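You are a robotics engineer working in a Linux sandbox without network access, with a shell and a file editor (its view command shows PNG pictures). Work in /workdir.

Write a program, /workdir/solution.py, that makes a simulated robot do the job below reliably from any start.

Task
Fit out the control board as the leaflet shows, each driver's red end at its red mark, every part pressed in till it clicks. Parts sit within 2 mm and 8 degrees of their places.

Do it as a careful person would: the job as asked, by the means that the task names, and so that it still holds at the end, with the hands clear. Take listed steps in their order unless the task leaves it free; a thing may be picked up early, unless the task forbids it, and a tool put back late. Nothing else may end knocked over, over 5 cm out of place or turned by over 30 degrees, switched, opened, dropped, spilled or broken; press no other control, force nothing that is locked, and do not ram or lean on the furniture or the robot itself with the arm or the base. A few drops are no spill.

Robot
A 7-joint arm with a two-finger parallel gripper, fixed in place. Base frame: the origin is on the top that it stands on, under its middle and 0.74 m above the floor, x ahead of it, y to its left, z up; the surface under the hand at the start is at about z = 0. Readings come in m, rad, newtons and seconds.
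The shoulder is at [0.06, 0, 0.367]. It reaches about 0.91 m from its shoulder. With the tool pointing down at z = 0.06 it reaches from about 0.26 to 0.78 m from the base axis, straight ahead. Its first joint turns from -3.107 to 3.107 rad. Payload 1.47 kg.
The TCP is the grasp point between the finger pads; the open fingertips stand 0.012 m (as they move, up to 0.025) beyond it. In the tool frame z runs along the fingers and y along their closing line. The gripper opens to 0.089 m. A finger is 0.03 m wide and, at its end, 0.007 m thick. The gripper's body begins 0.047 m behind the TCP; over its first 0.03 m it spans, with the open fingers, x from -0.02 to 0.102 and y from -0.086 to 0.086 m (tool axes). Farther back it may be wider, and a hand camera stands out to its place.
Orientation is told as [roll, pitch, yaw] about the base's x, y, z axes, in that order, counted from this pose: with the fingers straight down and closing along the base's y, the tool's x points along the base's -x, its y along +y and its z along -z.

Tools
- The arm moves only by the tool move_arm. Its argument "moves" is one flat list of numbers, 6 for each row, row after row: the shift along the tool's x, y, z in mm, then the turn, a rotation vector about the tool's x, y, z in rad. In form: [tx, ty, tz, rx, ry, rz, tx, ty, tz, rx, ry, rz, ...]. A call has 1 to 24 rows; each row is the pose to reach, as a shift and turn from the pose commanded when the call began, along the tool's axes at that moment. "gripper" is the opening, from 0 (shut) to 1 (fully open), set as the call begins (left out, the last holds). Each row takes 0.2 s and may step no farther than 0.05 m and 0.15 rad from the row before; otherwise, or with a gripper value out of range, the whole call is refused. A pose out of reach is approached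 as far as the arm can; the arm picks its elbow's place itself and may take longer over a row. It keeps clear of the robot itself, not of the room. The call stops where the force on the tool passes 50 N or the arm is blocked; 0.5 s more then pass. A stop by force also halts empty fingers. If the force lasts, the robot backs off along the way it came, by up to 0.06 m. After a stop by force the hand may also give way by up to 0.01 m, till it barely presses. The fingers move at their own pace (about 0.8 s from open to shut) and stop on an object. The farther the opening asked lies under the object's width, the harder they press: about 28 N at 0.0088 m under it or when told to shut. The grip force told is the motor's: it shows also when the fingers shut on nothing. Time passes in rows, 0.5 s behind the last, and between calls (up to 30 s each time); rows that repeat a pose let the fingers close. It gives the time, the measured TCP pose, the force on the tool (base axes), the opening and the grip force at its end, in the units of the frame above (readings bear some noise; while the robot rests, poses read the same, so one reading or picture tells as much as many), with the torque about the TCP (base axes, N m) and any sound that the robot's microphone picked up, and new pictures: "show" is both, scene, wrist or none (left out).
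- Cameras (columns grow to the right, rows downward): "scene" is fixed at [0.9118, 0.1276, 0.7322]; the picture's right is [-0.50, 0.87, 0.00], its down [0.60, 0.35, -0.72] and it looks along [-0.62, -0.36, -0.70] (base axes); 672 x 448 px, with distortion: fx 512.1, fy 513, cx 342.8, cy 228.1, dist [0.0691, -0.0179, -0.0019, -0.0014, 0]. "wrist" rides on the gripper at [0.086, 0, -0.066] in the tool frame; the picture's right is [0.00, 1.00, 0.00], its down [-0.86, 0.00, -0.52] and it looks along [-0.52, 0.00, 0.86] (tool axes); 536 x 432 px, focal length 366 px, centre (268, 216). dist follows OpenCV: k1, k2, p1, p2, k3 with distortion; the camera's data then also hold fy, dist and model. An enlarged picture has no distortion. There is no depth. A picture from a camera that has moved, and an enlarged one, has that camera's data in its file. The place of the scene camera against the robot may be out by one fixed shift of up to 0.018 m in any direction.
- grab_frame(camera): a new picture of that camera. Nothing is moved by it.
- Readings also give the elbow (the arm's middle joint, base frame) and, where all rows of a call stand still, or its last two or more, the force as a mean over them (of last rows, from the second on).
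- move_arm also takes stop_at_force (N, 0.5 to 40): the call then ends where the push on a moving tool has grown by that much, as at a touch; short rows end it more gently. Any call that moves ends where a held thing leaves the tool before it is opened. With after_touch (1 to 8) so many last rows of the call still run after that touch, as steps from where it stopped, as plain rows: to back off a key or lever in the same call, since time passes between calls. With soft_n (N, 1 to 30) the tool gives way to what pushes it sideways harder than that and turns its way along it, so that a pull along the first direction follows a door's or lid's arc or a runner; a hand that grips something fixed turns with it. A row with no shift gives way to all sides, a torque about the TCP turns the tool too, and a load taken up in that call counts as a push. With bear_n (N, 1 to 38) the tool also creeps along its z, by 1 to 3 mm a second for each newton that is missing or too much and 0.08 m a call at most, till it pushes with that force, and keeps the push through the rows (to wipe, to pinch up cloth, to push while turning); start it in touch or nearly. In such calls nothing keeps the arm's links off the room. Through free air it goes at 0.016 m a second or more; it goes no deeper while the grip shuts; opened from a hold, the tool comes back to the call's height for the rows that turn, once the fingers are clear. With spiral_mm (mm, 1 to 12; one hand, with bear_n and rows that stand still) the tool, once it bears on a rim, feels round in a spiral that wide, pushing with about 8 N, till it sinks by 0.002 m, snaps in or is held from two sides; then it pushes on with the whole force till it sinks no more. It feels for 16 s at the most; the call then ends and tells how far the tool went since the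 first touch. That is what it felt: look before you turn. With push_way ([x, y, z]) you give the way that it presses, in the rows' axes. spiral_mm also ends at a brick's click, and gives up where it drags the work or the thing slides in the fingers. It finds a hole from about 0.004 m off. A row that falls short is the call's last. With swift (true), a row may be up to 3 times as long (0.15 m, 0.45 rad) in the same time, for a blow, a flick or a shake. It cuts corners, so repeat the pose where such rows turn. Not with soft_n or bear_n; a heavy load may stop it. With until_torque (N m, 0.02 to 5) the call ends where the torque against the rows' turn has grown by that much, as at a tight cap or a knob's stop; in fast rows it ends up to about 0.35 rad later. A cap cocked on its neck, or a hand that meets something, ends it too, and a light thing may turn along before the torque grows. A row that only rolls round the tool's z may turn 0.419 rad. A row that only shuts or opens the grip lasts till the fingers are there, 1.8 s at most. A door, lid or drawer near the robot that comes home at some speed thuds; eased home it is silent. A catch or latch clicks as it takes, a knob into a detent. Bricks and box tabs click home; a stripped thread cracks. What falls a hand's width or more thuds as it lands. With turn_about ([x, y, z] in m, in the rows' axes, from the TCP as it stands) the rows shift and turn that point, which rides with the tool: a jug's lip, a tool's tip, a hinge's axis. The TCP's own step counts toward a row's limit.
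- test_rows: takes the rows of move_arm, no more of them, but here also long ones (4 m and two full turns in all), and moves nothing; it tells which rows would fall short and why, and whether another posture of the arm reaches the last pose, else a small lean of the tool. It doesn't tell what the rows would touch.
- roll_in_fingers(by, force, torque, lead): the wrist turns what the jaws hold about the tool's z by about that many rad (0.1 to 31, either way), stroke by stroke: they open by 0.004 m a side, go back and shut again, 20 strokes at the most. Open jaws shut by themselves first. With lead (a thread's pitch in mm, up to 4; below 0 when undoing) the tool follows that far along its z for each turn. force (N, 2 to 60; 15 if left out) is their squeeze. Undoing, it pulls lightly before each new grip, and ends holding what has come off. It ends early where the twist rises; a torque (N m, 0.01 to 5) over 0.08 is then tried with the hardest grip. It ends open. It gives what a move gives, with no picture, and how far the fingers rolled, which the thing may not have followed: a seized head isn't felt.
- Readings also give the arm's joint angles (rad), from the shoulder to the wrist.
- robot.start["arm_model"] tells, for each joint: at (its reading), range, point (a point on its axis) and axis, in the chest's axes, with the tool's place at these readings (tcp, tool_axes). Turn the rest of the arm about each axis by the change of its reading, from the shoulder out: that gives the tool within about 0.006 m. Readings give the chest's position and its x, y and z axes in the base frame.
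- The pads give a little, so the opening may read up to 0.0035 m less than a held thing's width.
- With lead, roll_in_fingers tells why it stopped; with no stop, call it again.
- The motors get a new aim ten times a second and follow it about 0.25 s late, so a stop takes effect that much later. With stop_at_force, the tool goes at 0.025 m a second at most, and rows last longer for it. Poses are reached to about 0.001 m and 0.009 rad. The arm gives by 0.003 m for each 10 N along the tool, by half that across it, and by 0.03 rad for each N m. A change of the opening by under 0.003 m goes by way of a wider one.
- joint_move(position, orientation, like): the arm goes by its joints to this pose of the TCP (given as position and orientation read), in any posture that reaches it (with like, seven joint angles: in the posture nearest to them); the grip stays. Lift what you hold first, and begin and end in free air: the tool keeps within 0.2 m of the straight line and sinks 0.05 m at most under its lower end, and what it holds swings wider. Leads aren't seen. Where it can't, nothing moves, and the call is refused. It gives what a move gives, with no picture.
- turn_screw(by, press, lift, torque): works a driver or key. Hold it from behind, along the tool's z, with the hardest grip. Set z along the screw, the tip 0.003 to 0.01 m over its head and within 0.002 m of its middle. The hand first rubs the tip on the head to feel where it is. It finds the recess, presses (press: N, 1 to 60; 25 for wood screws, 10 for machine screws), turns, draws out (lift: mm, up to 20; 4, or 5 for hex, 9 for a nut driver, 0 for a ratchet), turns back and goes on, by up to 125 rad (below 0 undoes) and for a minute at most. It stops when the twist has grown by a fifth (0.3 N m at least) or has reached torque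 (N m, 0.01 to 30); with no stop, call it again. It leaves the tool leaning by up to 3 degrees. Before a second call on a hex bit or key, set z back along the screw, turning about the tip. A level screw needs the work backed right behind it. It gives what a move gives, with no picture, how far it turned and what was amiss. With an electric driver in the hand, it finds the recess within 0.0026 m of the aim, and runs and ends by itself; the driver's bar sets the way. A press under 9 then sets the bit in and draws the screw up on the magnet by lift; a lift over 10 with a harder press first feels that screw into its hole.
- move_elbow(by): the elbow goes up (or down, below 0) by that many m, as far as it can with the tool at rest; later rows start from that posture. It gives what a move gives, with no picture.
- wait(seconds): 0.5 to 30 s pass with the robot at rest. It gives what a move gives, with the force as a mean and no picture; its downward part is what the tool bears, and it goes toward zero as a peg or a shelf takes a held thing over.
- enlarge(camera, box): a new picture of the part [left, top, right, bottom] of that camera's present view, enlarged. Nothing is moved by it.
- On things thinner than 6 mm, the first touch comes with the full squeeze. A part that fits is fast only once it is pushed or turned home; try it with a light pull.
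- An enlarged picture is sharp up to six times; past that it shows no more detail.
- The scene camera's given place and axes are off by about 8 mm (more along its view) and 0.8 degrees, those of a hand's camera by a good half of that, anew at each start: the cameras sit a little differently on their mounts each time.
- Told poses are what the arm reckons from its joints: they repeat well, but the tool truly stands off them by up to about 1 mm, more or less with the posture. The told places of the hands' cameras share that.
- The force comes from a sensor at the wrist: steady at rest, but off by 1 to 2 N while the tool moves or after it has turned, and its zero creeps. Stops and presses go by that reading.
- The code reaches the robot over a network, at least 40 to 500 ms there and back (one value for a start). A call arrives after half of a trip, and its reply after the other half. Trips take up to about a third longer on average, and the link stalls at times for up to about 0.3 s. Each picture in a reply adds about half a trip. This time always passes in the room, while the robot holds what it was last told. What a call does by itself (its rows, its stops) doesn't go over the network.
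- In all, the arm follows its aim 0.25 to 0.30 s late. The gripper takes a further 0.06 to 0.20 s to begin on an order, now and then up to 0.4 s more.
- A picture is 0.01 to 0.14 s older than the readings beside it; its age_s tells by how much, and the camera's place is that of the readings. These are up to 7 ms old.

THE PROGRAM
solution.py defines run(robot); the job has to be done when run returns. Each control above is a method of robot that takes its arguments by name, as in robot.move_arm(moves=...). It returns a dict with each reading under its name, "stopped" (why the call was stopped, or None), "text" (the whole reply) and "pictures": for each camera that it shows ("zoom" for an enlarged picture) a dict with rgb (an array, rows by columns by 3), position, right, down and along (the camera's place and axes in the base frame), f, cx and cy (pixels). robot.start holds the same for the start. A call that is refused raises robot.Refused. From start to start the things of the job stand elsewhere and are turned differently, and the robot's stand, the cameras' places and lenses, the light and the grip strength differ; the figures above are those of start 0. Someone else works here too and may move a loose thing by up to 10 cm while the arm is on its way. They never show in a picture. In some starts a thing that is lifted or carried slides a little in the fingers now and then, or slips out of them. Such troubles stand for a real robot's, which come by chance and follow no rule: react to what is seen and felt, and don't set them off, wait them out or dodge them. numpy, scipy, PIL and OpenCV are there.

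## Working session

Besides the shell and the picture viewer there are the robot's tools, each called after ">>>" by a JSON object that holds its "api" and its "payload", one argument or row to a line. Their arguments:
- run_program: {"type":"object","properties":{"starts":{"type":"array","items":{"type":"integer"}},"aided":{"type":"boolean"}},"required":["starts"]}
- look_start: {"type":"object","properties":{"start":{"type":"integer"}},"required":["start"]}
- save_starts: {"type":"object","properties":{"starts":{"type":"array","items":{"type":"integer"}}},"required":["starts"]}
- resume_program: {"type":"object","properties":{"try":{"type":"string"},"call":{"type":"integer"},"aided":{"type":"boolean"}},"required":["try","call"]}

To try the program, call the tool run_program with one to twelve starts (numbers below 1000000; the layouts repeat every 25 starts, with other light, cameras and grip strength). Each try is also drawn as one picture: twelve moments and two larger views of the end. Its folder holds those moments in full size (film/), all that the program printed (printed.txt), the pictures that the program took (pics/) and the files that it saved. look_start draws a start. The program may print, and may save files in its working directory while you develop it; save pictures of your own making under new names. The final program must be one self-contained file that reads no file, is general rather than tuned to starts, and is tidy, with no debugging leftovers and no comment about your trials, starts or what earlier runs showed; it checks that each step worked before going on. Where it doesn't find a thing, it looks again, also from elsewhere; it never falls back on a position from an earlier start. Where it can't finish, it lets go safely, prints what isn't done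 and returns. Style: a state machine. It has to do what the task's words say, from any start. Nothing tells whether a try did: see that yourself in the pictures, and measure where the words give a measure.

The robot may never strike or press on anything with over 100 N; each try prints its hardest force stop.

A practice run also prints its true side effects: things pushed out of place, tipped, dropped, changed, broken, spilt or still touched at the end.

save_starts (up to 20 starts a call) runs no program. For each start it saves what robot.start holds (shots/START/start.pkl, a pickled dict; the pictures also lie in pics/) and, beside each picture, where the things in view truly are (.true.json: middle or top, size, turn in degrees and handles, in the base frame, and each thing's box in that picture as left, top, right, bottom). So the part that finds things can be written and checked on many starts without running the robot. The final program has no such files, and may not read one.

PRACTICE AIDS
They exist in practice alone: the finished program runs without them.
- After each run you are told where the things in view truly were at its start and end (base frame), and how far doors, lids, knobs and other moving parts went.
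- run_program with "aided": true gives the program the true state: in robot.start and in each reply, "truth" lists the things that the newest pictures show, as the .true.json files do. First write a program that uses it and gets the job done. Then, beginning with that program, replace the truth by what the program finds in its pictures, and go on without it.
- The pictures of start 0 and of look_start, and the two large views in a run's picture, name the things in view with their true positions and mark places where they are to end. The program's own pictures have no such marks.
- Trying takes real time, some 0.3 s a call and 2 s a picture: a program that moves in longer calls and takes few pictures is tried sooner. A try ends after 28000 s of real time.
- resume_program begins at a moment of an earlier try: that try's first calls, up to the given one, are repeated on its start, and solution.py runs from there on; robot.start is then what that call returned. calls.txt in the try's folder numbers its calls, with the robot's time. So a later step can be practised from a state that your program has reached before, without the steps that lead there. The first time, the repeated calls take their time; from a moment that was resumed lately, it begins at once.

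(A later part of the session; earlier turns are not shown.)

```bash
cd /workdir; cat src/10_geometry.py src/20_models.py
```

```text
import copy
import functools
import itertools
import math
import re

import cv2
import numpy as np
from scipy.optimize import least_squares
from scipy.spatial import ConvexHull
from scipy.spatial.transform import Rotation

# ----------------------------------------------------------------------------
# Geometry. Lengths are in mm, angles in rad, poses are 4 x 4 matrices.
# ----------------------------------------------------------------------------

EX, EY, EZ = np.eye(3)
DEG = math.pi / 180


def pose(rotation=None, position=(0, 0, 0)):
    T = np.eye(4)
    if rotation is not None:
        T[:3, :3] = rotation
    T[:3, 3] = position
    return T


def inverse(T):
    return pose(T[:3, :3].T, -T[:3, :3].T @ T[:3, 3])


def apply(T, points):
    return np.asarray(points, float) @ T[:3, :3].T + T[:3, 3]


def turn(vector):
    return cv2.Rodrigues(np.asarray(vector, float))[0]


def rotvec(R):
    return Rotation.from_matrix(R).as_rotvec()


def unit(v):
    return v / np.maximum(np.linalg.norm(v, axis=-1, keepdims=True), 1e-12)


def wrap(angle):
    return (angle + math.pi) % (2 * math.pi) - math.pi


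def shifted(T, shift):
    return pose(T[:3, :3], T[:3, 3] + shift)


def nudged(T, twist):
    """T shifted by twist[:3] and turned about its own origin by twist[3:]."""
    return pose(turn(twist[3:]) @ T[:3, :3], T[:3, 3] + twist[:3])


def difference(A, B):
    """The twist that takes B to A."""
    return np.r_[A[:3, 3] - B[:3, 3], rotvec(A[:3, :3] @ B[:3, :3].T)]


def flat_pose(x, y, yaw, z=0.0):
    return pose(turn(EZ * yaw), (x, y, z))


def aligning(a, b):
    """The least turn that takes the direction a to b."""
    axis = np.cross(a, b)
    if np.linalg.norm(axis) < 1e-6:
        axis = 1e-6 * np.cross(a, np.eye(3)[np.abs(a).argmin()])
    return turn(unit(axis) * math.acos(np.clip(a @ b, -1, 1)))


def heading(v):
    return math.atan2(v[1], v[0])


def box(material, x, y, z, bevel=0.0):
    """A box by its extents; a single number stands for a size about zero."""
    spans = [(-s / 2, s / 2) if np.isscalar(s) else s for s in (x, y, z)]
    return material, [s[0] for s in spans], [s[1] for s in spans], bevel


def span(middle, size):
    return middle - size / 2, middle + size / 2


CORNERS = np.array(list(itertools.product((0, 1), repeat=3)))


class Shape:
    """A rigid thing made of coloured boxes, with points sampled on their edges."""

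    def __init__(self, boxes, spacing=1.0):
        self.boxes = boxes
        self.material = np.array([MATERIALS.index(b[0]) for b in boxes])
        self.lo = np.array([b[1] for b in boxes], float)
        self.hi = np.array([b[2] for b in boxes], float)
        self.bevel = np.array([b[3] for b in boxes], float)
        self.corners = self.lo[:, None] + CORNERS * (self.hi - self.lo)[:, None]
        self.low, self.high = self.lo.min(0), self.hi.max(0)
        self.middle = (self.low + self.high) / 2
        self.radius = np.linalg.norm(self.high - self.low) / 2
        rows = []
        for k, axis, s, t in itertools.product(range(len(boxes)), range(3), (0, 1), (0, 1)):
            length = self.hi[k, axis] - self.lo[k, axis]
            usable = length - 2 * self.bevel[k] - 0.5
            if usable < 0.1:
                continue
            count = max(1, round(usable / spacing))
            for share in 0.5 + ((np.arange(count) + 0.5) / count - 0.5) * usable / length:
                rows.append((k, axis, s, t, share))
        self.edge_rows = rows = np.array(rows)
        self.edge_box, axis = rows[:, 0].astype(int), rows[:, 1].astype(int)
        self.along = np.eye(3)[axis]
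        first, second = np.eye(3)[(axis + 1) % 3], np.eye(3)[(axis + 2) % 3]
        self.side1, self.side2 = first * (2 * rows[:, 2:3] - 1), second * (2 * rows[:, 3:4] - 1)
        self.share = first * rows[:, 2:3] + second * rows[:, 3:4] + self.along * rows[:, 4:5]
        self.edge = self.lo[self.edge_box] + self.share * (self.hi - self.lo)[self.edge_box]

    def cast(self, origin, rays, shrink=0.0):
        """For each ray: where it first meets a box (in ray lengths), the box, the face's axis."""
        inv = (1 / np.where(np.abs(rays) < 1e-9, 1e-9, rays)).astype(np.float32)
        inset = np.minimum(shrink, 0.45 * (self.hi - self.lo))
        lo, hi = (self.lo + inset - origin).astype(np.float32), (self.hi - inset - origin).astype(np.float32)
        enter, leave = [], None
        for axis in range(3):
            a, b = inv[:, axis, None] * lo[:, axis], inv[:, axis, None] * hi[:, axis]
            enter.append(np.minimum(a, b))
            leave = np.maximum(a, b) if leave is None else np.minimum(leave, np.maximum(a, b))
        depth = np.maximum(np.maximum(enter[0], enter[1]), enter[2])
        depth[(depth > leave) | (leave < 0)] = np.inf
        hit, index = depth.argmin(1), np.arange(len(rays))
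        return depth[index, hit], hit, np.argmax([e[index, hit] for e in enter], axis=0)


class Solid:
    """Oriented boxes for keeping things apart. Each box wants a berth of its own."""

    def __init__(self, middle, axes, half, berth):
        self.middle, self.axes, self.half, self.berth = middle, axes, half, berth

    @classmethod
    def of(cls, boxes, berth=0.0):
        lo, hi = (np.array([b[k] for b in boxes], float) for k in (1, 2))
        return cls((lo + hi) / 2, np.tile(np.eye(3), (len(lo), 1, 1)), (hi - lo) / 2, berth + np.zeros(len(lo)))

    @classmethod
    def joined(cls, solids):
        return cls(*(np.concatenate(x) for x in zip(*((s.middle, s.axes, s.half, s.berth) for s in solids))))

    def at(self, T):
        return Solid(apply(T, self.middle), T[:3, :3] @ self.axes, self.half, self.berth)

    def with_berth(self, berth):
        return Solid(self.middle, self.axes, self.half, np.full(len(self.half), float(berth)))

    def near(self, point, reach):
        chosen = self.distances(point) < reach
        return Solid(self.middle[chosen], self.axes[chosen], self.half[chosen], self.berth[chosen])

    def distances(self, points):
        """From each point to each box, less the box's berth."""
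        local = points @ self.axes.transpose(1, 0, 2).reshape(3, -1)
        local = local.reshape(*points.shape[:-1], -1, 3) - np.einsum("ni,nij->nj", self.middle, self.axes)
        return np.linalg.norm(np.maximum(np.abs(local) - self.half, 0), axis=-1) - self.berth

    def clearance(self, poses, other, enough=3.0):
        """For each of the poses: the room that is left between this solid, put there, and the other."""
        middle = self.middle @ poses[:, :3, :3].transpose(0, 2, 1) + poses[:, None, :3, 3]
        reach = np.linalg.norm(self.half, axis=1) + self.berth + enough
        k, a, b = np.nonzero(other.distances(middle) < reach[:, None])
        gaps = box_gaps(middle[k, a], poses[k, :3, :3] @ self.axes[a], self.half[a],
                        other.middle[b], other.axes[b], other.half[b]) - self.berth[a] - other.berth[b]
        room = np.full(len(poses), enough)
        np.minimum.at(room, k, gaps)
        return room


def box_gaps(middle_a, axes_a, half_a, middle_b, axes_b, half_b):
    """The widest gap along any separating axis, for pairs of boxes; below 0 where they overlap."""
    R = axes_a.transpose(0, 2, 1) @ axes_b
    t, size = np.einsum("nij,ni->nj", axes_a, middle_b - middle_a), np.abs(R)
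    faces_a = np.abs(t) - half_a - np.einsum("njk,nk->nj", size, half_b)
    faces_b = np.abs(np.einsum("nj,njk->nk", t, R)) - half_b - np.einsum("nj,njk->nk", half_a, size)
    i, j = [1, 2, 0], [2, 0, 1]
    edges = (np.abs(t[:, j, None] * R[:, i] - t[:, i, None] * R[:, j])
             - half_a[:, i, None] * size[:, j] - half_a[:, j, None] * size[:, i]
             - half_b[:, None, i] * size[:, :, j] - half_b[:, None, j] * size[:, :, i])
    edges = np.where(size < 0.999, edges / np.sqrt(np.maximum(1 - R ** 2, 1e-6)), -np.inf)
    return np.maximum(np.maximum(faces_a, faces_b).max(1), edges.max((1, 2)))

# ----------------------------------------------------------------------------
# The things: their looks and measures.
# ----------------------------------------------------------------------------

# Hue and its tolerance (degrees), range of saturation, range of brightness,
# all after the picture has been balanced on the table top.
LOOKS = {
    "none": (0, 400, 9, 9, 9, 9),
    "blue": (220, 19, 0.36, 9, 0.02, 9),
    "gold": (38, 18, 0.52, 9, 0.08, 9),
    "red": (2, 14, 0.45, 9, 0.10, 9),
    "yellow": (47, 11, 0.55, 9, 0.15, 9),
    "green": (122, 23, 0.34, 9, 0.10, 9),
    "orange": (24, 12, 0.58, 9, 0.12, 9),
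    "purple": (278, 28, 0.22, 9, 0.06, 9),
    "teal": (193, 13, 0.40, 9, 0.06, 9),
    "pcb": (125, 45, 0.24, 9, -9, 0.50),
    "white": (0, 400, -9, 0.25, 0.58, 9),
    "black": (0, 400, -9, 0.32, -9, 0.30),
    "metal": (0, 400, -9, 0.45, -9, 9),
    "grey": (0, 400, -9, 0.24, 0.12, 9),
    "paper": (0, 400, -9, 0.35, 0.30, 9),
    "hole": (0, 400, -9, 9, -9, 0.10),
}
MATERIALS = list(LOOKS)
LOOK_TABLE = np.array(list(LOOKS.values()), np.float32)
COLOURED = LOOK_TABLE[:, 1] < 30
GREENEST = np.array([0.07 if m in ("white", "grey", "paper") else 9 for m in LOOKS], np.float32)   # the table has 0.14
TABLE_COLOUR = np.array([0.47, 0.50, 0.41], np.float32)
FILM = 0.02   # the thickness given to prints and labels


class Kind:
    """A sort of thing: what it looks like, and the room that it takes."""

    def __init__(self, name, boxes, solid=None, berth=0.8, spacing=1.0):
        self.name, self.shape = name, Shape(boxes, spacing)
        self.solid = Solid.of(solid or [b for b in boxes if min(np.subtract(b[2], b[1])) > 2 * FILM], berth)
        self.colours = tuple(m for m in dict.fromkeys(self.shape.material) if COLOURED[m])


class PartKind(Kind):
    """A part for the board. Its frame lies in the face that meets the socket, z up.

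    handles: (number of a box of the solid, axis along which the fingers close, cost of using it).
    """

    def __init__(self, name, boxes, solid, handles, symmetric=False):
        super().__init__(name, boxes, solid, spacing=0.7)
        self.handles, self.symmetric = handles, symmetric
        self.perch = None   # a pose in which it may lie over the corner of a rack, x pointing out
        self.points = self.shape.corners.reshape(-1, 3)
        self.foot = -self.shape.low[2]   # how far it reaches into its socket
        body = pose(position=self.solid.middle[0])   # the twins are the half turns that leave its body as it is
        self.twins = [body @ pose(turn(axis * math.pi)) @ inverse(body) for axis in (0 * EX, EX, EY, EZ)]
        volumes = np.prod(self.shape.hi - self.shape.lo, axis=1)
        self.centroid = np.average((self.shape.lo + self.shape.hi) / 2, axis=0, weights=volumes)
        self.rests = []   # (pose on a level top, angle by which it may be tipped), upright first
        for down in sorted(np.unique(ConvexHull(self.points).equations[:, :3].round(3), axis=0), key=lambda n: n[2]):
            R = aligning(unit(down), -EZ)
            points, centroid = self.points @ R.T, R @ self.centroid
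            floor = points[:, 2].min()
            outline = cv2.convexHull(points[points[:, 2] < floor + 0.1, :2].astype(np.float32))
            margin = cv2.pointPolygonTest(outline, tuple(centroid[:2]), True)
            if margin > 0.3 and all(R[2] @ other[2, :3] < 0.997 for other, _ in self.rests):
                self.rests.append((pose(R, (*-centroid[:2], -floor)), math.atan2(margin, centroid[2] - floor)))

    def lowest(self, T):
        return apply(T, self.points)[:, 2].min()


def driver(name, sink, pcb):
    boxes = [box(sink, 11.0, (-8.6, 5.35), (4.1, 6.0)),
             box(pcb, 15.2, (-10.15, 6.6), (2.5, 4.1), 0.15), box("red", 15.2, (6.6, 10.15), (2.5, 4.1), 0.15)]
    boxes += [box(sink, 11.0, span(-1.63 + (k - 2.5) * 2.59, 1.0), (6.0, 17.2), 0.1) for k in range(6)]
    for x in (-6.35, 6.35):
        boxes.append(box("black", span(x, 2.5), 20.3, (0, 2.5), 0.15))
        boxes += [box("gold", span(x, 0.72), span((k - 3.5) * 2.54, 0.72), (-6.1, 0)) for k in range(8)]
    solid = [box(sink, 11.0, (-8.6, 5.35), (4.1, 17.2)), box(pcb, 15.2, 20.3, (0, 4.1)),
             box("gold", 13.4, 18.5, (-6.1, 0))]
    return PartKind(name, boxes, solid, [(0, 0, 0.0), (0, 1, 0.1), (1, 0, 0.5), (1, 1, 0.5)])


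def fuse(name, colour):
    boxes = [box(colour, 18.95, 4.33, (0, 10.0), 0.4), box(colour, 18.95, 5.27, (10.0, 12.2), 0.4),
             box("metal", span(-4.62, 5.2), 0.7, (-6.5, 0)), box("metal", span(4.62, 5.2), 0.7, (-6.5, 0))]
    solid = [box(colour, 18.95, 4.6, (0, 12.2)), box("metal", 14.5, 0.7, (-6.5, 0))]
    kind = PartKind(name, boxes, solid, [(0, 0, 0.0), (0, 1, 0.0)], symmetric=True)
    flat = max(kind.rests, key=lambda rest: rest[1])[0]
    flat = flat_pose(0, 0, -heading(flat[:3, 2])) @ flat
    kind.perch = shifted(flat, -EX * apply(flat, (0, 0, 11.8))[0])
    return kind


def plug(name, poles):
    half = 1.5 + 2.54 * poles
    boxes = [box("green", 2 * half, (-8.08, 6.97), (0, 12.0), 0.6),
             box("green", (1.04 - half, half - 3.8), 5.92, (-7.9, 0), 0.3),
             box("green", (half - 1.68, half - 0.19), (0.9, 3.1), (-7.9, 0), 0.3)]
    solid = list(boxes)
    for x in (np.arange(poles) - (poles - 1) / 2) * 5.08:
        boxes.append(box("black", span(x, 3.3), span(1.1, 4.5), (12.0, 12.0 + FILM)))
        boxes.append(box("metal", span(x, 3.2), (-8.08 - FILM, -8.08), span(7.0, 3.2)))
    return PartKind(name, boxes, solid, [(0, 0, 0.0), (0, 1, 0.0)])


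def relay():
    solid = [box("orange", 29.0, 12.9, (0, 16.85), 0.45), box("metal", span(-10.0, 0.8), 6.5, (-6.1, 0)),
             box("metal", span(7.0, 6.5), 0.8, (-6.1, 0))]
    mark = box("black", span(9.5, 4.7), 7.9, (16.85, 16.85 + FILM))
    return PartKind("relay", solid + [mark], solid, [(0, 1, 0.0), (0, 0, 0.2)])


def stick():
    boxes = [box("purple", 17.7, 8.85, (0, 34.0), 2.0), box("metal", 12.0, 4.5, (-10.0, 0))]
    return PartKind("stick", boxes, boxes, [(0, 1, 0.0), (0, 0, 0.2)], symmetric=True)


AXIS_DRIVER, EXTRUDER_DRIVER = driver("axis driver", "blue", "white"), driver("extruder driver", "gold", "black")
RED_FUSE, YELLOW_FUSE = fuse("red fuse", "red"), fuse("yellow fuse", "yellow")
NARROW_PLUG, WIDE_PLUG = plug("narrow plug", 2), plug("wide plug", 4)
RELAY, STICK = relay(), stick()
PART_KINDS = (AXIS_DRIVER, EXTRUDER_DRIVER, RED_FUSE, YELLOW_FUSE, NARROW_PLUG, WIDE_PLUG, RELAY, STICK)

# The board's frame lies on the table under its middle: x from socket X to E1, y toward the red marks.
PCB_TOP = 10.8


class Socket:
    """A place on the board: the part that it takes, and the pose that the part has in it."""

    def __init__(self, name, kind, x, y, size, material, holes, setback=0.0):
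        self.name, self.kind, top = name, kind, PCB_TOP + size[2]
        self.seat = pose(position=(x, y, top))
        self.boxes = [box(material, span(x, size[0]), span(y - setback, size[1]), (PCB_TOP, top))]
        self.boxes += [box("hole", span(x + dx, wide), span(y + dy, deep), (top, top + FILM))
                       for dx, dy, wide, deep in holes]


def driver_socket(name, kind, x):
    return Socket(name, kind, x, 27.25, (18.1, 24.1, 8.3), "black", [(dx, 0, 2.35, 20.9) for dx in (-6.35, 6.35)], 0.45)


def fuse_socket(name, kind, x):
    return Socket(name, kind, x, -5.86, (22.1, 9.25, 9.9), "black", [(0, 0, 16.0, 2.0)])


def plug_socket(name, kind, x):
    half = kind.shape.high[0]
    return Socket(name, kind, x, -35.74, (2 * half + 4.3, 11.13, 10.96), "green",
                  [(-1.39, 0, 2 * half - 3.32, 7.17), (half - 0.88, 1.8, 2.85, 3.4)])


# In the order of the leaflet's steps.
SOCKETS = (
    driver_socket("X", AXIS_DRIVER, -58), driver_socket("Y", AXIS_DRIVER, -29), driver_socket("Z", AXIS_DRIVER, 0),
    driver_socket("E0", EXTRUDER_DRIVER, 29), driver_socket("E1", EXTRUDER_DRIVER, 58),
    fuse_socket("20 A", YELLOW_FUSE, -24), fuse_socket("10 A", RED_FUSE, -58),
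    plug_socket("HOT END", NARROW_PLUG, -16), plug_socket("FAN", NARROW_PLUG, 17),
    plug_socket("24 V IN", WIDE_PLUG, -55),
    Socket("RELAY", RELAY, 55, -34.8, (31.1, 15.0, 7.9), "black", [(-10.0, 0, 2.2, 8.0), (7.0, 0, 8.0, 2.2)]),
    Socket("USB", STICK, 58, -9.72, (16.1, 8.9, 12.9), "metal", [(0, 0, 13.5, 6.0)]),
)


def board():
    def label(colour, x, y):
        return box(colour, span(x, 18.1), y, (PCB_TOP, PCB_TOP + FILM))

    rim = (0, PCB_TOP + 1.1)
    boxes = [box("pcb", 162.8, 106.8, (0, PCB_TOP)), box("black", span(16, 14), span(-5.9, 14), (0, PCB_TOP + 1.5))]
    boxes += [b for socket in SOCKETS for b in socket.boxes]
    for k, x in enumerate(range(-58, 59, 29)):
        boxes += [label("blue" if k < 3 else "yellow", x, (7.55, 14.75)),
                  box("red", span(x, 18.0), (38.85, 44.75), (PCB_TOP, PCB_TOP + 2.8))]
    boxes += [label("red", -58, (-18.36, -11.19)), label("yellow", -24, (-18.36, -11.19))]
    for side in (-1, 1):
        boxes += [box("teal", 172, span(side * 55.7, 4.6), rim, 0.7), box("teal", span(side * 83.7, 4.6), 106.8, rim, 0.7),
                  box("teal", span(side * 97, 22), 23.8, (0, 4.3), 0.7)]
    solid = [b for b in boxes if min(np.subtract(b[2], b[1])) > 2 * FILM]
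    solid += [box("metal", span(x, 7), span(48.5, 7), (0, PCB_TOP + 11)) for x in (-43.5, -14.5, 14.5, 43.5)]
    solid += [box("metal", span(x, 11), 11, (0, 8)) for x in (-99, 99)]
    solid += [box("metal", span(x, 6), span(y, 6), (0, PCB_TOP + 2.5)) for x in (-75, 75) for y in (-47, 47)]
    solid += [box("metal", span(32, 10), span(-5.9, 5), (0, PCB_TOP + 4))]
    return Kind("board", boxes, solid, spacing=1.5)


BOARD = board()
TABLE = Solid.of([box("none", 4000, 4000, (-100, 0))], 0.3)
RACK_TOP = 15.0
RACK = Kind("rack", [box("grey", 160, 38, (0, RACK_TOP))], spacing=2.0)

# The leaflet's frame lies in the middle of its foot, z up its face, which leans back.
LEAFLET_LEAN = pose(turn(-EX * 26.8 * DEG))
LEAFLET = Kind("leaflet", [box("paper", 420, (0, 1), (0, 297))], [box("paper", 420, (0, 170), (0, 297))],
               berth=5.0, spacing=6.0)

# What tells a thing from above: a material, its height, the likeness granted to what cannot be seen,
# and rectangles (weight, x, y) that add up.
FOOTPRINTS = {
    BOARD: ("teal", PCB_TOP, 0.0, [(-0.3, 200, 144), (1.3, 174, 118), (-1.15, 158, 102), (0.6, (86, 108), 24),
                                   (0.6, (-108, -86), 24)]),
    RACK: ("grey", RACK_TOP, 0.5, [(-0.6, 180, 58), (1.6, 160, 38)]),
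    LEAFLET: ("paper", 0.0, 0.5, [(-0.7, 480, 40), (1.7, 420, (0, 20))]),
}

# In the base frame: the robot's own plate, foot, column and pole.
STAND = Kind("stand", [box("black", 274, (-130, 210), (67, 101)), box("grey", 220, 110, (0, 67)),
                       box("grey", 184, 184, (0, 67)), box("grey", 110, 220, (0, 67)),
                       box("white", span(60, 104), 104, (101, 330)), box("white", (-50, 10), 70, (101, 170)),
                       box("black", span(-80, 60), span(150, 60), (0, 1200))], berth=3.0, spacing=50.0)

# In the board's frame: the part of the bench that belongs to this job. The arm stays inside FENCE.
WORK_AREA = np.array([[-430, -300], [520, 300]])
FENCE = Kind("fence", [box("none", 3000, (390, 500), (0, 1500)), box("none", (610, 700), 3000, (0, 1500))], spacing=1e3)


def fingertip(opening):
    """How far the fingertips stand beyond the TCP; they swing on an arc."""
    return 25.2 - 55 + math.sqrt(55 ** 2 - min(opening / 2 - 8.5, 36) ** 2)


@functools.lru_cache(maxsize=None)
def hand(opening, sweep=0):
    """The gripper with its camera, in the tool's frame, and the room that it takes to open by sweep more."""
    inner, tip = opening / 2, fingertip(opening)
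    fingers, berths = [], []
    for side in (-1, 1):
        for x, outer, z, berth in ((30, 6, (-38, 0), 0.0), (17, 15, (-45, -6), 0.0), (26, 24, (-72, -38), 1.0),
                                   (14, 52, (-95, -53), 1.5)):
            fingers.append(box("black", x, sorted((side * inner, side * (inner + outer + sweep / 2))), np.add(z, tip)))
            berths.append(berth)
    body = [box("white", 50, 102, (-80, -46)), box("white", 76, 104, (-200, -80)), box("black", (-57, -30), 35, (-115, -75)),
            box("black", (70, 92), 28, (-84, -52)), box("black", (90, 103), 28, (-84, -59)),
            box("black", (30, 80), 14, (-128, -70))]
    return Kind("hand", fingers, fingers + body, berth=np.r_[berths, [2.5] * len(body)], spacing=100.0)
```

```bash
cd /workdir; cat src/40_arm.py src/50_world.py; cat dev/hooks.py dev/hooks2.py dev/exp4.py
```

```text
# ----------------------------------------------------------------------------
# The arm.
# ----------------------------------------------------------------------------

FINGERS_DOWN = np.diag([-1.0, 1.0, -1.0])
CAMERA_TILT = 0.544
CAMERA = pose(np.column_stack([EY, (-math.cos(CAMERA_TILT), 0, -math.sin(CAMERA_TILT)),
                               (-math.sin(CAMERA_TILT), 0, math.cos(CAMERA_TILT))]), (86.2, 0, -65.1))
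WIDEST = 88.9
GIVE = 0.3   # mm that the arm yields for each N along the tool


class Kinematics:
    """Joint angles to poses and back, for many at once."""

    LEVER = 200.0   # mm that count as much as one rad
    LINK_BALLS = ((2, 4, 75.0, 1), (4, 5, 56.0, 6), (5, 7, 50.0, 2))   # from joint, to joint, radius, count

    def __init__(self, start):
        model = start["arm_model"]
        chest = pose(np.array(start["chest axes"]).T, 1000 * np.array(start["chest position"]))
        self.rest, self.limits = np.array(model["at"]), np.array(model["range"]).T + [[0.15], [-0.15]]
        self.limits[0, 3], self.limits[1, 3] = 0.62, self.limits[1, 3] + 0.1
        self.axes = unit(np.array(model["axis"]) @ chest[:3, :3].T)
        self.points = apply(chest, 1000 * np.array(model["point"]))
        self.tool = chest @ pose(np.array(model["tool_axes"]).T, 1000 * np.array(model["tcp"]))
        self.tool[:3, :3] = turn(rotvec(self.tool[:3, :3]))

    def forward(self, joints):
        """The tool's poses, and the joints' points and axes."""
        R, t, points, axes = np.eye(3), np.zeros((len(joints), 3)), [], []
        for axis, point, angle in zip(self.axes, self.points, (joints - self.rest).T):
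            K = np.cross(np.eye(3), axis)
            points.append(R @ point + t)
            R = R @ (np.eye(3) + np.sin(angle)[:, None, None] * K + (1 - np.cos(angle))[:, None, None] * (K @ K))
            t = points[-1] - R @ point
            axes.append(R @ axis)
        poses = np.tile(np.eye(4), (len(joints), 1, 1))
        poses[:, :3, :3], poses[:, :3, 3] = R, t
        return poses @ self.tool, np.stack(points, 1), np.stack(axes, 1)

    def balls(self, joints):
        """Balls that cover the elbow, the forearm and the wrist: their middles and radii."""
        points = self.forward(joints)[1]
        middles = [points[:, a - 1] + share * (points[:, b - 1] - points[:, a - 1])
                   for a, b, _, count in self.LINK_BALLS for share in np.arange(1, count + 1) / count]
        return np.stack(middles, 1), np.concatenate([[radius] * count for _, _, radius, count in self.LINK_BALLS])

    def inverse(self, goals, near=None):
        """Joint angles for the goals, with the elbow up or else near a given posture, and how
        awkward each is (infinite if it is out of reach)."""
        joints = np.zeros((len(goals), 7))
        if near is None:
            wrist = goals[:, :3, 3] - 240 * goals[:, :3, 2] - self.points[0]
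            joints[:] = (0, 0.4, 0, 1.8, 0, 0.9, 0)
            joints[:, 0] = np.arctan2(wrist[:, 1], wrist[:, 0])
            miss = rotvec(goals[:, :3, :3].transpose(0, 2, 1) @ self.forward(joints)[0][:, :3, :3])
            joints[:, 6] = wrap(-miss[:, 2])
            liked, liking = np.zeros(7), np.array([0, 0, 60, 0, 8, 0, 0])
        else:
            joints[:] = liked = near
            liking = np.full(7, 10)
        for step in range(28):
            poses, points, axes = self.forward(joints)
            miss = np.c_[goals[:, :3, 3] - poses[:, :3, 3],
                         self.LEVER * rotvec(goals[:, :3, :3] @ poses[:, :3, :3].transpose(0, 2, 1))]
            jacobian = np.concatenate([np.cross(axes, poses[:, None, :3, 3] - points), self.LEVER * axes], 2)
            beyond = joints - np.clip(joints, *self.limits)
            if near is None and step < 14:
                joints[:, 6], beyond[:, 6] = wrap(joints[:, 6]), 0
            barrier, damping = 3000.0 * (beyond != 0), 4000.0 * 0.7 ** step + 20
            normal = jacobian @ jacobian.transpose(0, 2, 1) + np.eye(7) * (liking + barrier + damping)[:, None]
            pull = (jacobian @ miss[..., None])[..., 0] - liking * (joints - liked) - barrier * beyond
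            change = np.linalg.solve(normal, pull[..., None])[..., 0]
            joints += change / np.maximum(np.abs(change).max(1, keepdims=True) / 0.5, 1)
        ease = np.linalg.svd(jacobian, compute_uv=False)[:, -1]
        awkward = np.abs(joints[:, 2]) + 0.2 * np.abs(joints[:, 4]) + 15 / np.maximum(ease, 1)
        reached = (np.linalg.norm(miss, axis=1) < 1.5) & (np.abs(beyond).max(1) < 0.05) & (ease > 10)
        return joints, np.where(reached, awkward, np.inf)


class Trouble(Exception):
    """A step did not work."""


class Arm:
    """The robot's controls, in this program's units."""

    def __init__(self, robot):
        self.robot, self.kinematics = robot, Kinematics(robot.start)
        self.clicks = 0        # how many have been heard
        self.note(robot.start)
        self.aim = self.tool   # the commanded pose
        self.asked = WIDEST    # the commanded opening

    def note(self, reply):
        R = Rotation.from_euler("xyz", reply["orientation"]).as_matrix() @ FINGERS_DOWN
        self.tool = pose(R, 1000 * np.array(reply["position"]))
        self.joints, self.opening = np.array(reply["joint angles"]), 1000 * reply["gripper_width"]
        self.force, self.stopped, self.text = np.array(reply["ft_force"]), reply["stopped"], reply["text"]
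        self.clicks += bool(re.search(r"heard:.*(snap|click)", self.text))

    def rows(self, poses):
        local = [inverse(self.aim) @ T for T in poses]
        return [float(x) for T in local for x in np.r_[T[:3, 3], rotvec(T[:3, :3])]]

    def slide(self, *goals, step=20.0, **options):
        """Go through the goals in straight lines, step mm to a row. Tells whether it got there."""
        path = [self.aim]
        for goal in goals:
            start, twist = path[-1], difference(goal, path[-1])
            count = math.ceil(max(np.linalg.norm(twist[:3]) / step, np.linalg.norm(twist[3:]) / 0.08, 1e-3))
            path += [nudged(start, twist * (k + 1) / count) for k in range(count)]
        for first in range(1, len(path), 24):
            piece = path[first:first + 24]
            self.note(self.robot.move_arm(moves=self.rows(piece), **options))
            if self.stopped:
                self.aim = self.reached_on(path[first - 1:first + 24])
                return False
            self.aim = piece[-1]
        if np.linalg.norm(self.aim[:3, 3] - self.tool[:3, 3]) > 3 + 1.5 * GIVE * np.linalg.norm(self.force):
            self.aim = self.tool
            return False
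        return True

    def reached_on(self, path):
        """The place on a path that the tool has come to."""
        fine = [nudged(a, difference(b, a) * share) for a, b in zip(path, path[1:]) for share in np.linspace(0, 1, 11)]
        nearest = min(fine, key=lambda T: np.linalg.norm(T[:3, 3] - self.tool[:3, 3]))
        return nearest if np.linalg.norm(nearest[:3, 3] - self.tool[:3, 3]) < 2.5 else self.tool

    def swing(self, goal, joints):
        """Go by the joints. Tells whether the robot took the order."""
        angles = Rotation.from_matrix(goal[:3, :3] @ FINGERS_DOWN).as_euler("xyz")
        try:
            self.note(self.robot.joint_move(position=(goal[:3, 3] / 1000).tolist(), orientation=angles.tolist(),
                                            like=joints.tolist()))
        except self.robot.Refused:
            return False
        self.aim = self.tool if self.stopped else goal
        if self.stopped or np.linalg.norm(goal[:3, 3] - self.tool[:3, 3]) > 6:
            raise Trouble(f"the arm did not get through ({self.stopped})")
        return True

    def grip(self, opening):
        if abs(opening - self.asked) > 0.5:
            self.asked = min(opening, WIDEST)
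            self.note(self.robot.move_arm(moves=[0.0] * 18, gripper=self.asked / WIDEST))
            for _ in range(3):
                before = self.opening
                if abs(before - self.asked) < 1.0:
                    break
                self.rest()
                if abs(self.opening - before) < 0.5:
                    break

    def rest(self):
        self.note(self.robot.wait(seconds=0.5))

# ----------------------------------------------------------------------------
# What is known of the bench, and moving through it.
# ----------------------------------------------------------------------------

TALL, LOW = 280.0, 42.0   # nothing on the bench is higher than the first, no loose thing higher than the second


class Thing:
    def __init__(self, kind, T):
        self.kind, self.T = kind, T

    @property
    def middle(self):
        return apply(self.T, self.kind.shape.middle)


class World:
    def __init__(self, arm):
        self.arm, self.stand = arm, Thing(STAND, np.eye(4))
        self.board = self.leaflet = None
        self.racks, self.loose, self.strays = [], [], []
        self.seated = {}       # socket: part
        self.held = None       # a part; its grip is its pose in the tool's frame
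        self.unknown = TALL    # below this height there may be things that have not been seen

    def things(self, *without):
        every = [self.stand, self.board, self.leaflet, *self.racks, *self.loose, *self.strays, *self.seated.values()]
        return [t for t in every if t is not None and t not in without]

    def obstacles(self, *without, floor=0.0):
        solids = [t.kind.solid.at(t.T) for t in self.things(*without)]
        solids.append(Solid.of([box("none", 4000, 4000, (-100, floor))], 0.3))
        if self.board:
            solids.append(FENCE.solid.at(self.board.T))
        return Solid.joined(solids)

    def seats(self, socket):
        """The poses that a part may have in a socket."""
        return [self.board.T @ socket.seat @ flat_pose(0, 0, yaw) for yaw in (0, math.pi)[:1 + socket.kind.symmetric]]

    def hand(self):
        """The hand as it is now, with what it holds."""
        solids = [hand(round(self.arm.opening)).solid]
        return Solid.joined(solids + ([self.held.kind.solid.at(self.held.grip)] if self.held else []))

    def arm_clearance(self, joints, obstacles):
        middles, radii = self.arm.kinematics.balls(joints)
        return (obstacles.distances(middles).min(2) - radii).min(1)

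    def postures(self, poses, obstacles):
        """Joint angles for the poses and how awkward they are; infinitely so where the arm has no room."""
        joints, awkward = self.arm.kinematics.inverse(poses)
        return joints, np.where(self.arm_clearance(joints, obstacles) > 5, awkward, np.inf)

    def passable(self, start, end, moving, obstacles):
        """Whether there is room on the way from one posture to another; less will do near the ends."""
        count = int(np.abs(end - start) @ (700, 700, 500, 500, 250, 250, 110) / 12) + 3
        joints = np.linspace(start, end, min(count, 160))
        poses = self.arm.kinematics.forward(joints)[0]
        room = np.minimum(moving.clearance(poses, obstacles, 15.0), self.arm_clearance(joints, obstacles))
        way = np.r_[0, np.linalg.norm(np.diff(poses[:, :3, 3], axis=0), axis=1).cumsum()]
        return (room > np.minimum(12, np.minimum(room[0] + 0.1 * way, room[-1] + 0.1 * (way[-1] - way))) - 1).all()

    def aloft(self, joints):
        """This posture, and postures ever higher above it and nearer to the middle of the arm's reach."""
        kinematics, found = self.arm.kinematics, [joints]
        T = kinematics.forward(joints[None])[0][0]
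        radial = (T[:3, 3] - kinematics.points[0]) * [1, 1, 0]
        inward = unit(radial) * np.clip(np.linalg.norm(radial), 330, 500) - radial
        upright = rotvec(aligning(T[:3, 2], -EZ))
        for rise, share in ((40, 0), (90, 0.3), (180, 0.6), (max(380 - T[2, 3], 190), 1)):
            goal = nudged(T, np.r_[rise * EZ + share * inward, share * upright])
            (higher,), (awkward,) = kinematics.inverse(goal[None], near=found[-1])
            if np.isfinite(awkward):
                found.append(higher)
        return found

    def route(self, end):
        """The lowest free way to a posture, as a list of postures; None if there is none."""
        start, moving, obstacles = self.arm.joints, self.hand(), self.obstacles(floor=self.unknown)
        if self.passable(start, end, moving, obstacles):
            return [end]
        ladders = []
        for rungs in (self.aloft(start), self.aloft(end)):
            ladders.append(rungs[:1])
            for rung in rungs[1:]:
                if self.passable(ladders[-1][-1], rung, moving, obstacles):
                    ladders[-1].append(rung)
        up, down = ladders
        for i, k in sorted(itertools.product(range(len(up)), range(len(down))), key=sum)[1:]:
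            if self.passable(up[i], down[k], moving, obstacles):
                way, short = [start] + up[1:i + 1] + down[k::-1], []
                while len(way) > 1:
                    skip = next((n for n in range(len(way) - 1, 1, -1)
                                 if self.passable(way[0], way[n], moving, obstacles)), 1)
                    short.append(way[skip])
                    way = way[skip:]
                return short
        return None

    def travel(self, goal, joints):
        """Take the tool to a pose, in the given posture. Tells whether a way was found."""
        way = self.route(joints)
        return way is not None and all(self.swing(q, goal if q is way[-1] else None) for q in way)

    def swing(self, joints, goal=None, splits=2):
        arm = self.arm
        if arm.swing(arm.kinematics.forward(joints[None])[0][0] if goal is None else goal, joints):
            return True
        return splits > 0 and self.swing((arm.joints + joints) / 2, None, splits - 1) and self.swing(joints, goal, splits - 1)

# ---- development hooks (not part of the final program) ----
import time, pickle, os
np.set_printoptions(precision=2, suppress=True, linewidth=170)
_LOG = open("log.txt", "w"); _T0 = time.time(); _N = [0]
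def log(*a): _LOG.write(" ".join(["%5.0f" % (time.time() - _T0)] + [str(x) for x in a]) + "\n"); _LOG.flush()
def pstr(T): return "(%.1f %.1f %.1f) yaw %.1f tilt %.1f" % (*T[:3, 3], heading(T[:3, 0]) / DEG, math.acos(np.clip(abs(T[2, 2]), 0, 1)) / DEG if T[2,2]<0 and False else math.acos(np.clip(T[2, 2], -1, 1)) / DEG)
def overlay(view, items, name, text=""):
    im = np.ascontiguousarray((255 * np.clip(view.rgb * (view.gains / 255), 0, 1) ** .75).astype("u1"))
    for shape, T in items:
        e = Edges(shape, T, view, 3000)
        for p in view.project(apply(T, e.points)): cv2.circle(im, tuple(int(round(v * 16)) for v in p), 10, (255, 0, 255), -1, cv2.LINE_AA, 4)
    _N[0] += 1; os.makedirs("dbg", exist_ok=True)
    cv2.putText(im, f"{_N[0]} {name} {text}", (3, 14), 0, 0.5, (255, 255, 0), 1)
    cv2.imwrite(f"dbg/{_N[0]:03d}_{name}.jpg", im[:, :, ::-1]); return _N[0]
def dump(n, view, **more):
    hid = [(t.kind.name, t.T, t.kind.shape.boxes if t.kind.name in ("hand", "stray") else None) for t in view.hiding]
    pickle.dump(dict(rgb=cv2.imencode(".png", view.rgb)[1], T=view.T, told=view.told, f=view.f, centre=view.centre, gains=view.gains, hiding=hid, **more), open(f"dbg/{n:03d}.pkl", "wb"))
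def hook(cls, name):
    def deco(fn):
        old = getattr(cls, name)
        setattr(cls, name, lambda self, *a, **k: fn(old, self, *a, **k))
    return deco
_LAST = {}
@hook(Sight, "view_of")
def _(old, self, *a, **k):
    _LAST["view"] = v = old(self, *a, **k); return v
@hook(Sight, "snap")
def _(old, self):
    _LAST["wide"] = v = old(self); return v
@hook(Sight, "settle")
def _(old, self, m, view):
    r = old(self, m, view); _LAST["match"] = (m, r); return r
@hook(Sight, "identify")
def _(old, self, wide, pixel, kinds):
    t = time.time(); part = old(self, wide, pixel, kinds)
    if kinds:
        m0, m = _LAST["match"]; v = _LAST["view"]
        n = overlay(v, [(m.kind.shape, m.T)], "id", "%s q%.2f s%.2f %s" % (m.kind.name, m.quality, m.support, "rest" if m is not m0 else "FREE"))
        dump(n, v, kinds=[k.name for k in kinds], middle=wide.on_level(pixel, 10), kind=m.kind.name, pose=m.T)
        log(f"  #{n} id", m.kind.name if part else "STRAY " + m.kind.name, "mid", apply(m.T, m.kind.shape.middle).round(1), "yaw %.0f tilt %.0f" % (heading(m.T[:3, 0]) / DEG, math.acos(np.clip(m.T[2, 2], -1, 1)) / DEG),
            "q %.2f s %.2f (free %.2f %.2f low %.1f)" % (m.quality, m.support, m0.quality, m0.support, m0.kind.lowest(m0.T)), "rest" if m is not m0 else "FREE", "d %.0f" % np.linalg.norm(m.T[:3, 3] - v.eye), "%.1fs" % (time.time() - t))
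    return part
@hook(Sight, "scan")
def _(old, self, *a, **k):
    r = old(self, *a, **k); w = self.world; v = _LAST["wide"]
    n = overlay(v, [(t.kind.shape, t.T) for t in w.things()], "scan"); dump(n, v, things=[(t.kind.name, t.T) for t in w.things()])
    log(f"#{n} scan: loose", len(w.loose), "racks", len(w.racks), "strays", len(w.strays)); return r
@hook(Sight, "find_board")
def _(old, self):
    r = old(self); w = self.world
    if r: overlay(_LAST["view"], [(BOARD.shape, w.board.T)], "board")
    log("board", r and pstr(w.board.T), "gains", self.gains); return r
@hook(Sight, "find_leaflet")
def _(old, self):
    r = old(self); w = self.world
    n = overlay(_LAST["view"], [(LEAFLET.shape, w.leaflet.T)] if r else [], "leaflet"); dump(n, _LAST["view"], board=w.board.T)
    log("leaflet", r and (pstr(w.leaflet.T), apply(w.leaflet.T @ inverse(LEAFLET_LEAN), (0, 96.5, 0)))); return r
@hook(Sight, "calibrate")
def _(old, self):
    r = old(self); log("calib", r, pstr(self.world.board.T), difference(self.correction, np.eye(4)) * [1, 1, 1, 1000, 1000, 1000]); return r
_fit = fit_edges
def fit_edges(shape, T, views, *a, **k):
    r = _fit(shape, T, views, *a, **k)
    if shape is BOARD.shape: log("   boardfit", r[0][:3, 3], "yaw %.2f" % (heading(r[0][:3, 0]) / DEG), "tilt", 1000 * r[0][2, :2], "s %.2f" % r[2])
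    if shape is LEAFLET.shape: log("   leaffit", r[0][:3, 3], "s %.2f" % r[2], np.linalg.inv(r[1])[:2, :2].trace())
    return r
_ff = find_footprints
def find_footprints(kind, *a, **k):
    r = _ff(kind, *a, **k); log("   footprints", kind.name, [round(float(s), 2) for s, _ in r[:6]]); return r
@hook(Arm, "swing")
def _(old, self, goal, joints):
    r = old(self, goal, joints)
    if not r or np.abs(self.joints - joints).max() > 0.25 or np.linalg.norm(self.force) > 4: log("   swing", r, joints, "got", self.joints, "F", self.force)
    return r

def tw(d): return "[%.2f %.2f %.2f | %.1f %.1f %.1f]" % (*d[:3], *(d[3:] / DEG))
def last_line(arm): return " ".join(l for l in arm.text.splitlines() if not l.startswith(("position", "orientation", "joint", "elbow", "chest", "ft_force", "gripper_", "wrist_t", "time_s"))).replace("the force on the tool changed by as much as was asked; the commanded pose now lies on the row's line, as far along as the tool got", "force")[:200]
def rel(T, seat): return tw(difference(inverse(seat) @ T, np.eye(4)))
@hook(Sight, "refit")
def _(old, self, part, T, *a, **k):
    m = old(self, part, T, *a, **k)
    n = overlay(m.view, [(m.kind.shape, m.T)], "refit", "q%.2f s%.2f" % (m.quality, m.support)); dump(n, m.view, kind=m.kind.name, pose=m.T, guess=T)
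    _LAST["refit"] = m; _LAST["rtext"] = f"#{n} q %.2f s %.2f" % (m.quality, m.support)
    if not _LAST.get("gripping"): log("  refit", _LAST["rtext"], tw(difference(m.T, T)))
    return m
@hook(Sight, "measure_grip")
def _(old, self):
    p = self.world.held; g = p.grip; _LAST["gripping"] = True; r = old(self); _LAST["gripping"] = False; job = _LAST["job"]
    log("  grip", _LAST["rtext"], "" if r else "BAD", "change", tw(difference(p.grip, g)), "w %.1f" % self.arm.opening, ("OFF " + rel(self.arm.tool @ p.grip, job.seat)) if _LAST["state"] in ("align", "feel") else ""); return r
@hook(Sight, "board_from_here")
def _(old, self, socket):
    r = old(self, socket); v = _LAST["view"]
    n = overlay(v, [(BOARD.shape, r)], "socket"); dump(n, v, board=r); _LAST["board"] = r
    log(f"  #{n} board here", tw(difference(r @ socket.seat, self.world.board.T @ socket.seat))); return r
@hook(Planner, "plan")
def _(old, self, part, *a, **k):
    t = time.time(); r = old(self, part, *a, **k)
    sl = lambda T: math.acos(np.clip(-T[2, 2], -1, 1)) / DEG
    log("  plan", part.kind.name, r and "w%.1f slant %.0f>%.0f final %s to %s grip %s" % (r.width, sl(r.taking.path()[2]) if r.taking else -1, sl(r.leaving.path()[2]), r.final, r.leaving.part_pose[:3, 3].round(), inverse(r.leaving.grasp)[:3, 3].round(1)), "%.1fs" % (time.time() - t)); return r
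@hook(Arm, "note")
def _(old, self, reply):
    old(self, reply)
    if self.stopped or "heard" in self.text: log("   ! t%.0f" % reply["time_s"], self.tool[:3, 3], "F", self.force, last_line(self))
    _LAST["time"] = reply["time_s"]
@hook(Arm, "grip")
def _(old, self, opening):
    old(self, opening)
    if abs(opening - self.opening) > 1: log("   fingers %.1f -> %.1f" % (opening, self.opening), "F", self.force)
_print = print
def print(*a): log("PRINT", *a); _print(*a)
_CAP = [1300]
def _state(name):
    @hook(Job, name)
    def _(old, self, *a):
        _LAST["job"], _LAST["state"] = self, name
        if name not in ("choose", "plan", "arrive", "lift", "grasp"): log("==", name.upper(), self.socket.name if self.socket else "", "t%.0f" % _LAST["time"])
        if time.time() - _T0 > _CAP[0] and not self.world.held or time.time() - _T0 > _CAP[0] + 120: print("DEV CAP"); return None
        r = old(self, *a)
        if name == "release": log("SEATED", self.socket.name, "pokes", self.pokes, "carries", self.carries, rel(_LAST["refit"].T, self.sight.board_from_here(self.socket) @ inverse(self.world.board.T) @ self.part.T), self.socket in self.world.seated)
        return r
for _n in "choose inspect plan reach grasp bring set_down arrive align press feel release check search rake recover push_home finish replan give_up lift lay_down look_for_it".split():
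    if hasattr(Job, _n): _state(_n)

_CAP[0] = 620
@hook(Job, "survey")
def _(old, self):
    self.given_up += SOCKETS[:5]; return old(self)
def _press(self):
    arm, part, clicks = self.arm, self.part, self.arm.clicks
    home = shifted(arm.aim, EZ * (self.seat - arm.tool @ part.grip)[2, 3]); _LAST["state"] = "feel"
    for force in (4, 7, 10, 14, 18, 23, 30):
        arm.slide(shifted(home, -EZ * (1.5 + GIVE * force)), step=0.6, stop_at_force=force)
        log("  PRESS", force, "aim %.2f" % (arm.aim[2, 3] - home[2, 3]))
        self.sight.measure_grip()
        if arm.clicks > clicks: return self.release
        if force > 6 and arm.aim[2, 3] - home[2, 3] > part.kind.foot - 0.3 or not arm.stopped or not self.holds(): break
    return self.feel
Job.press = _press
```

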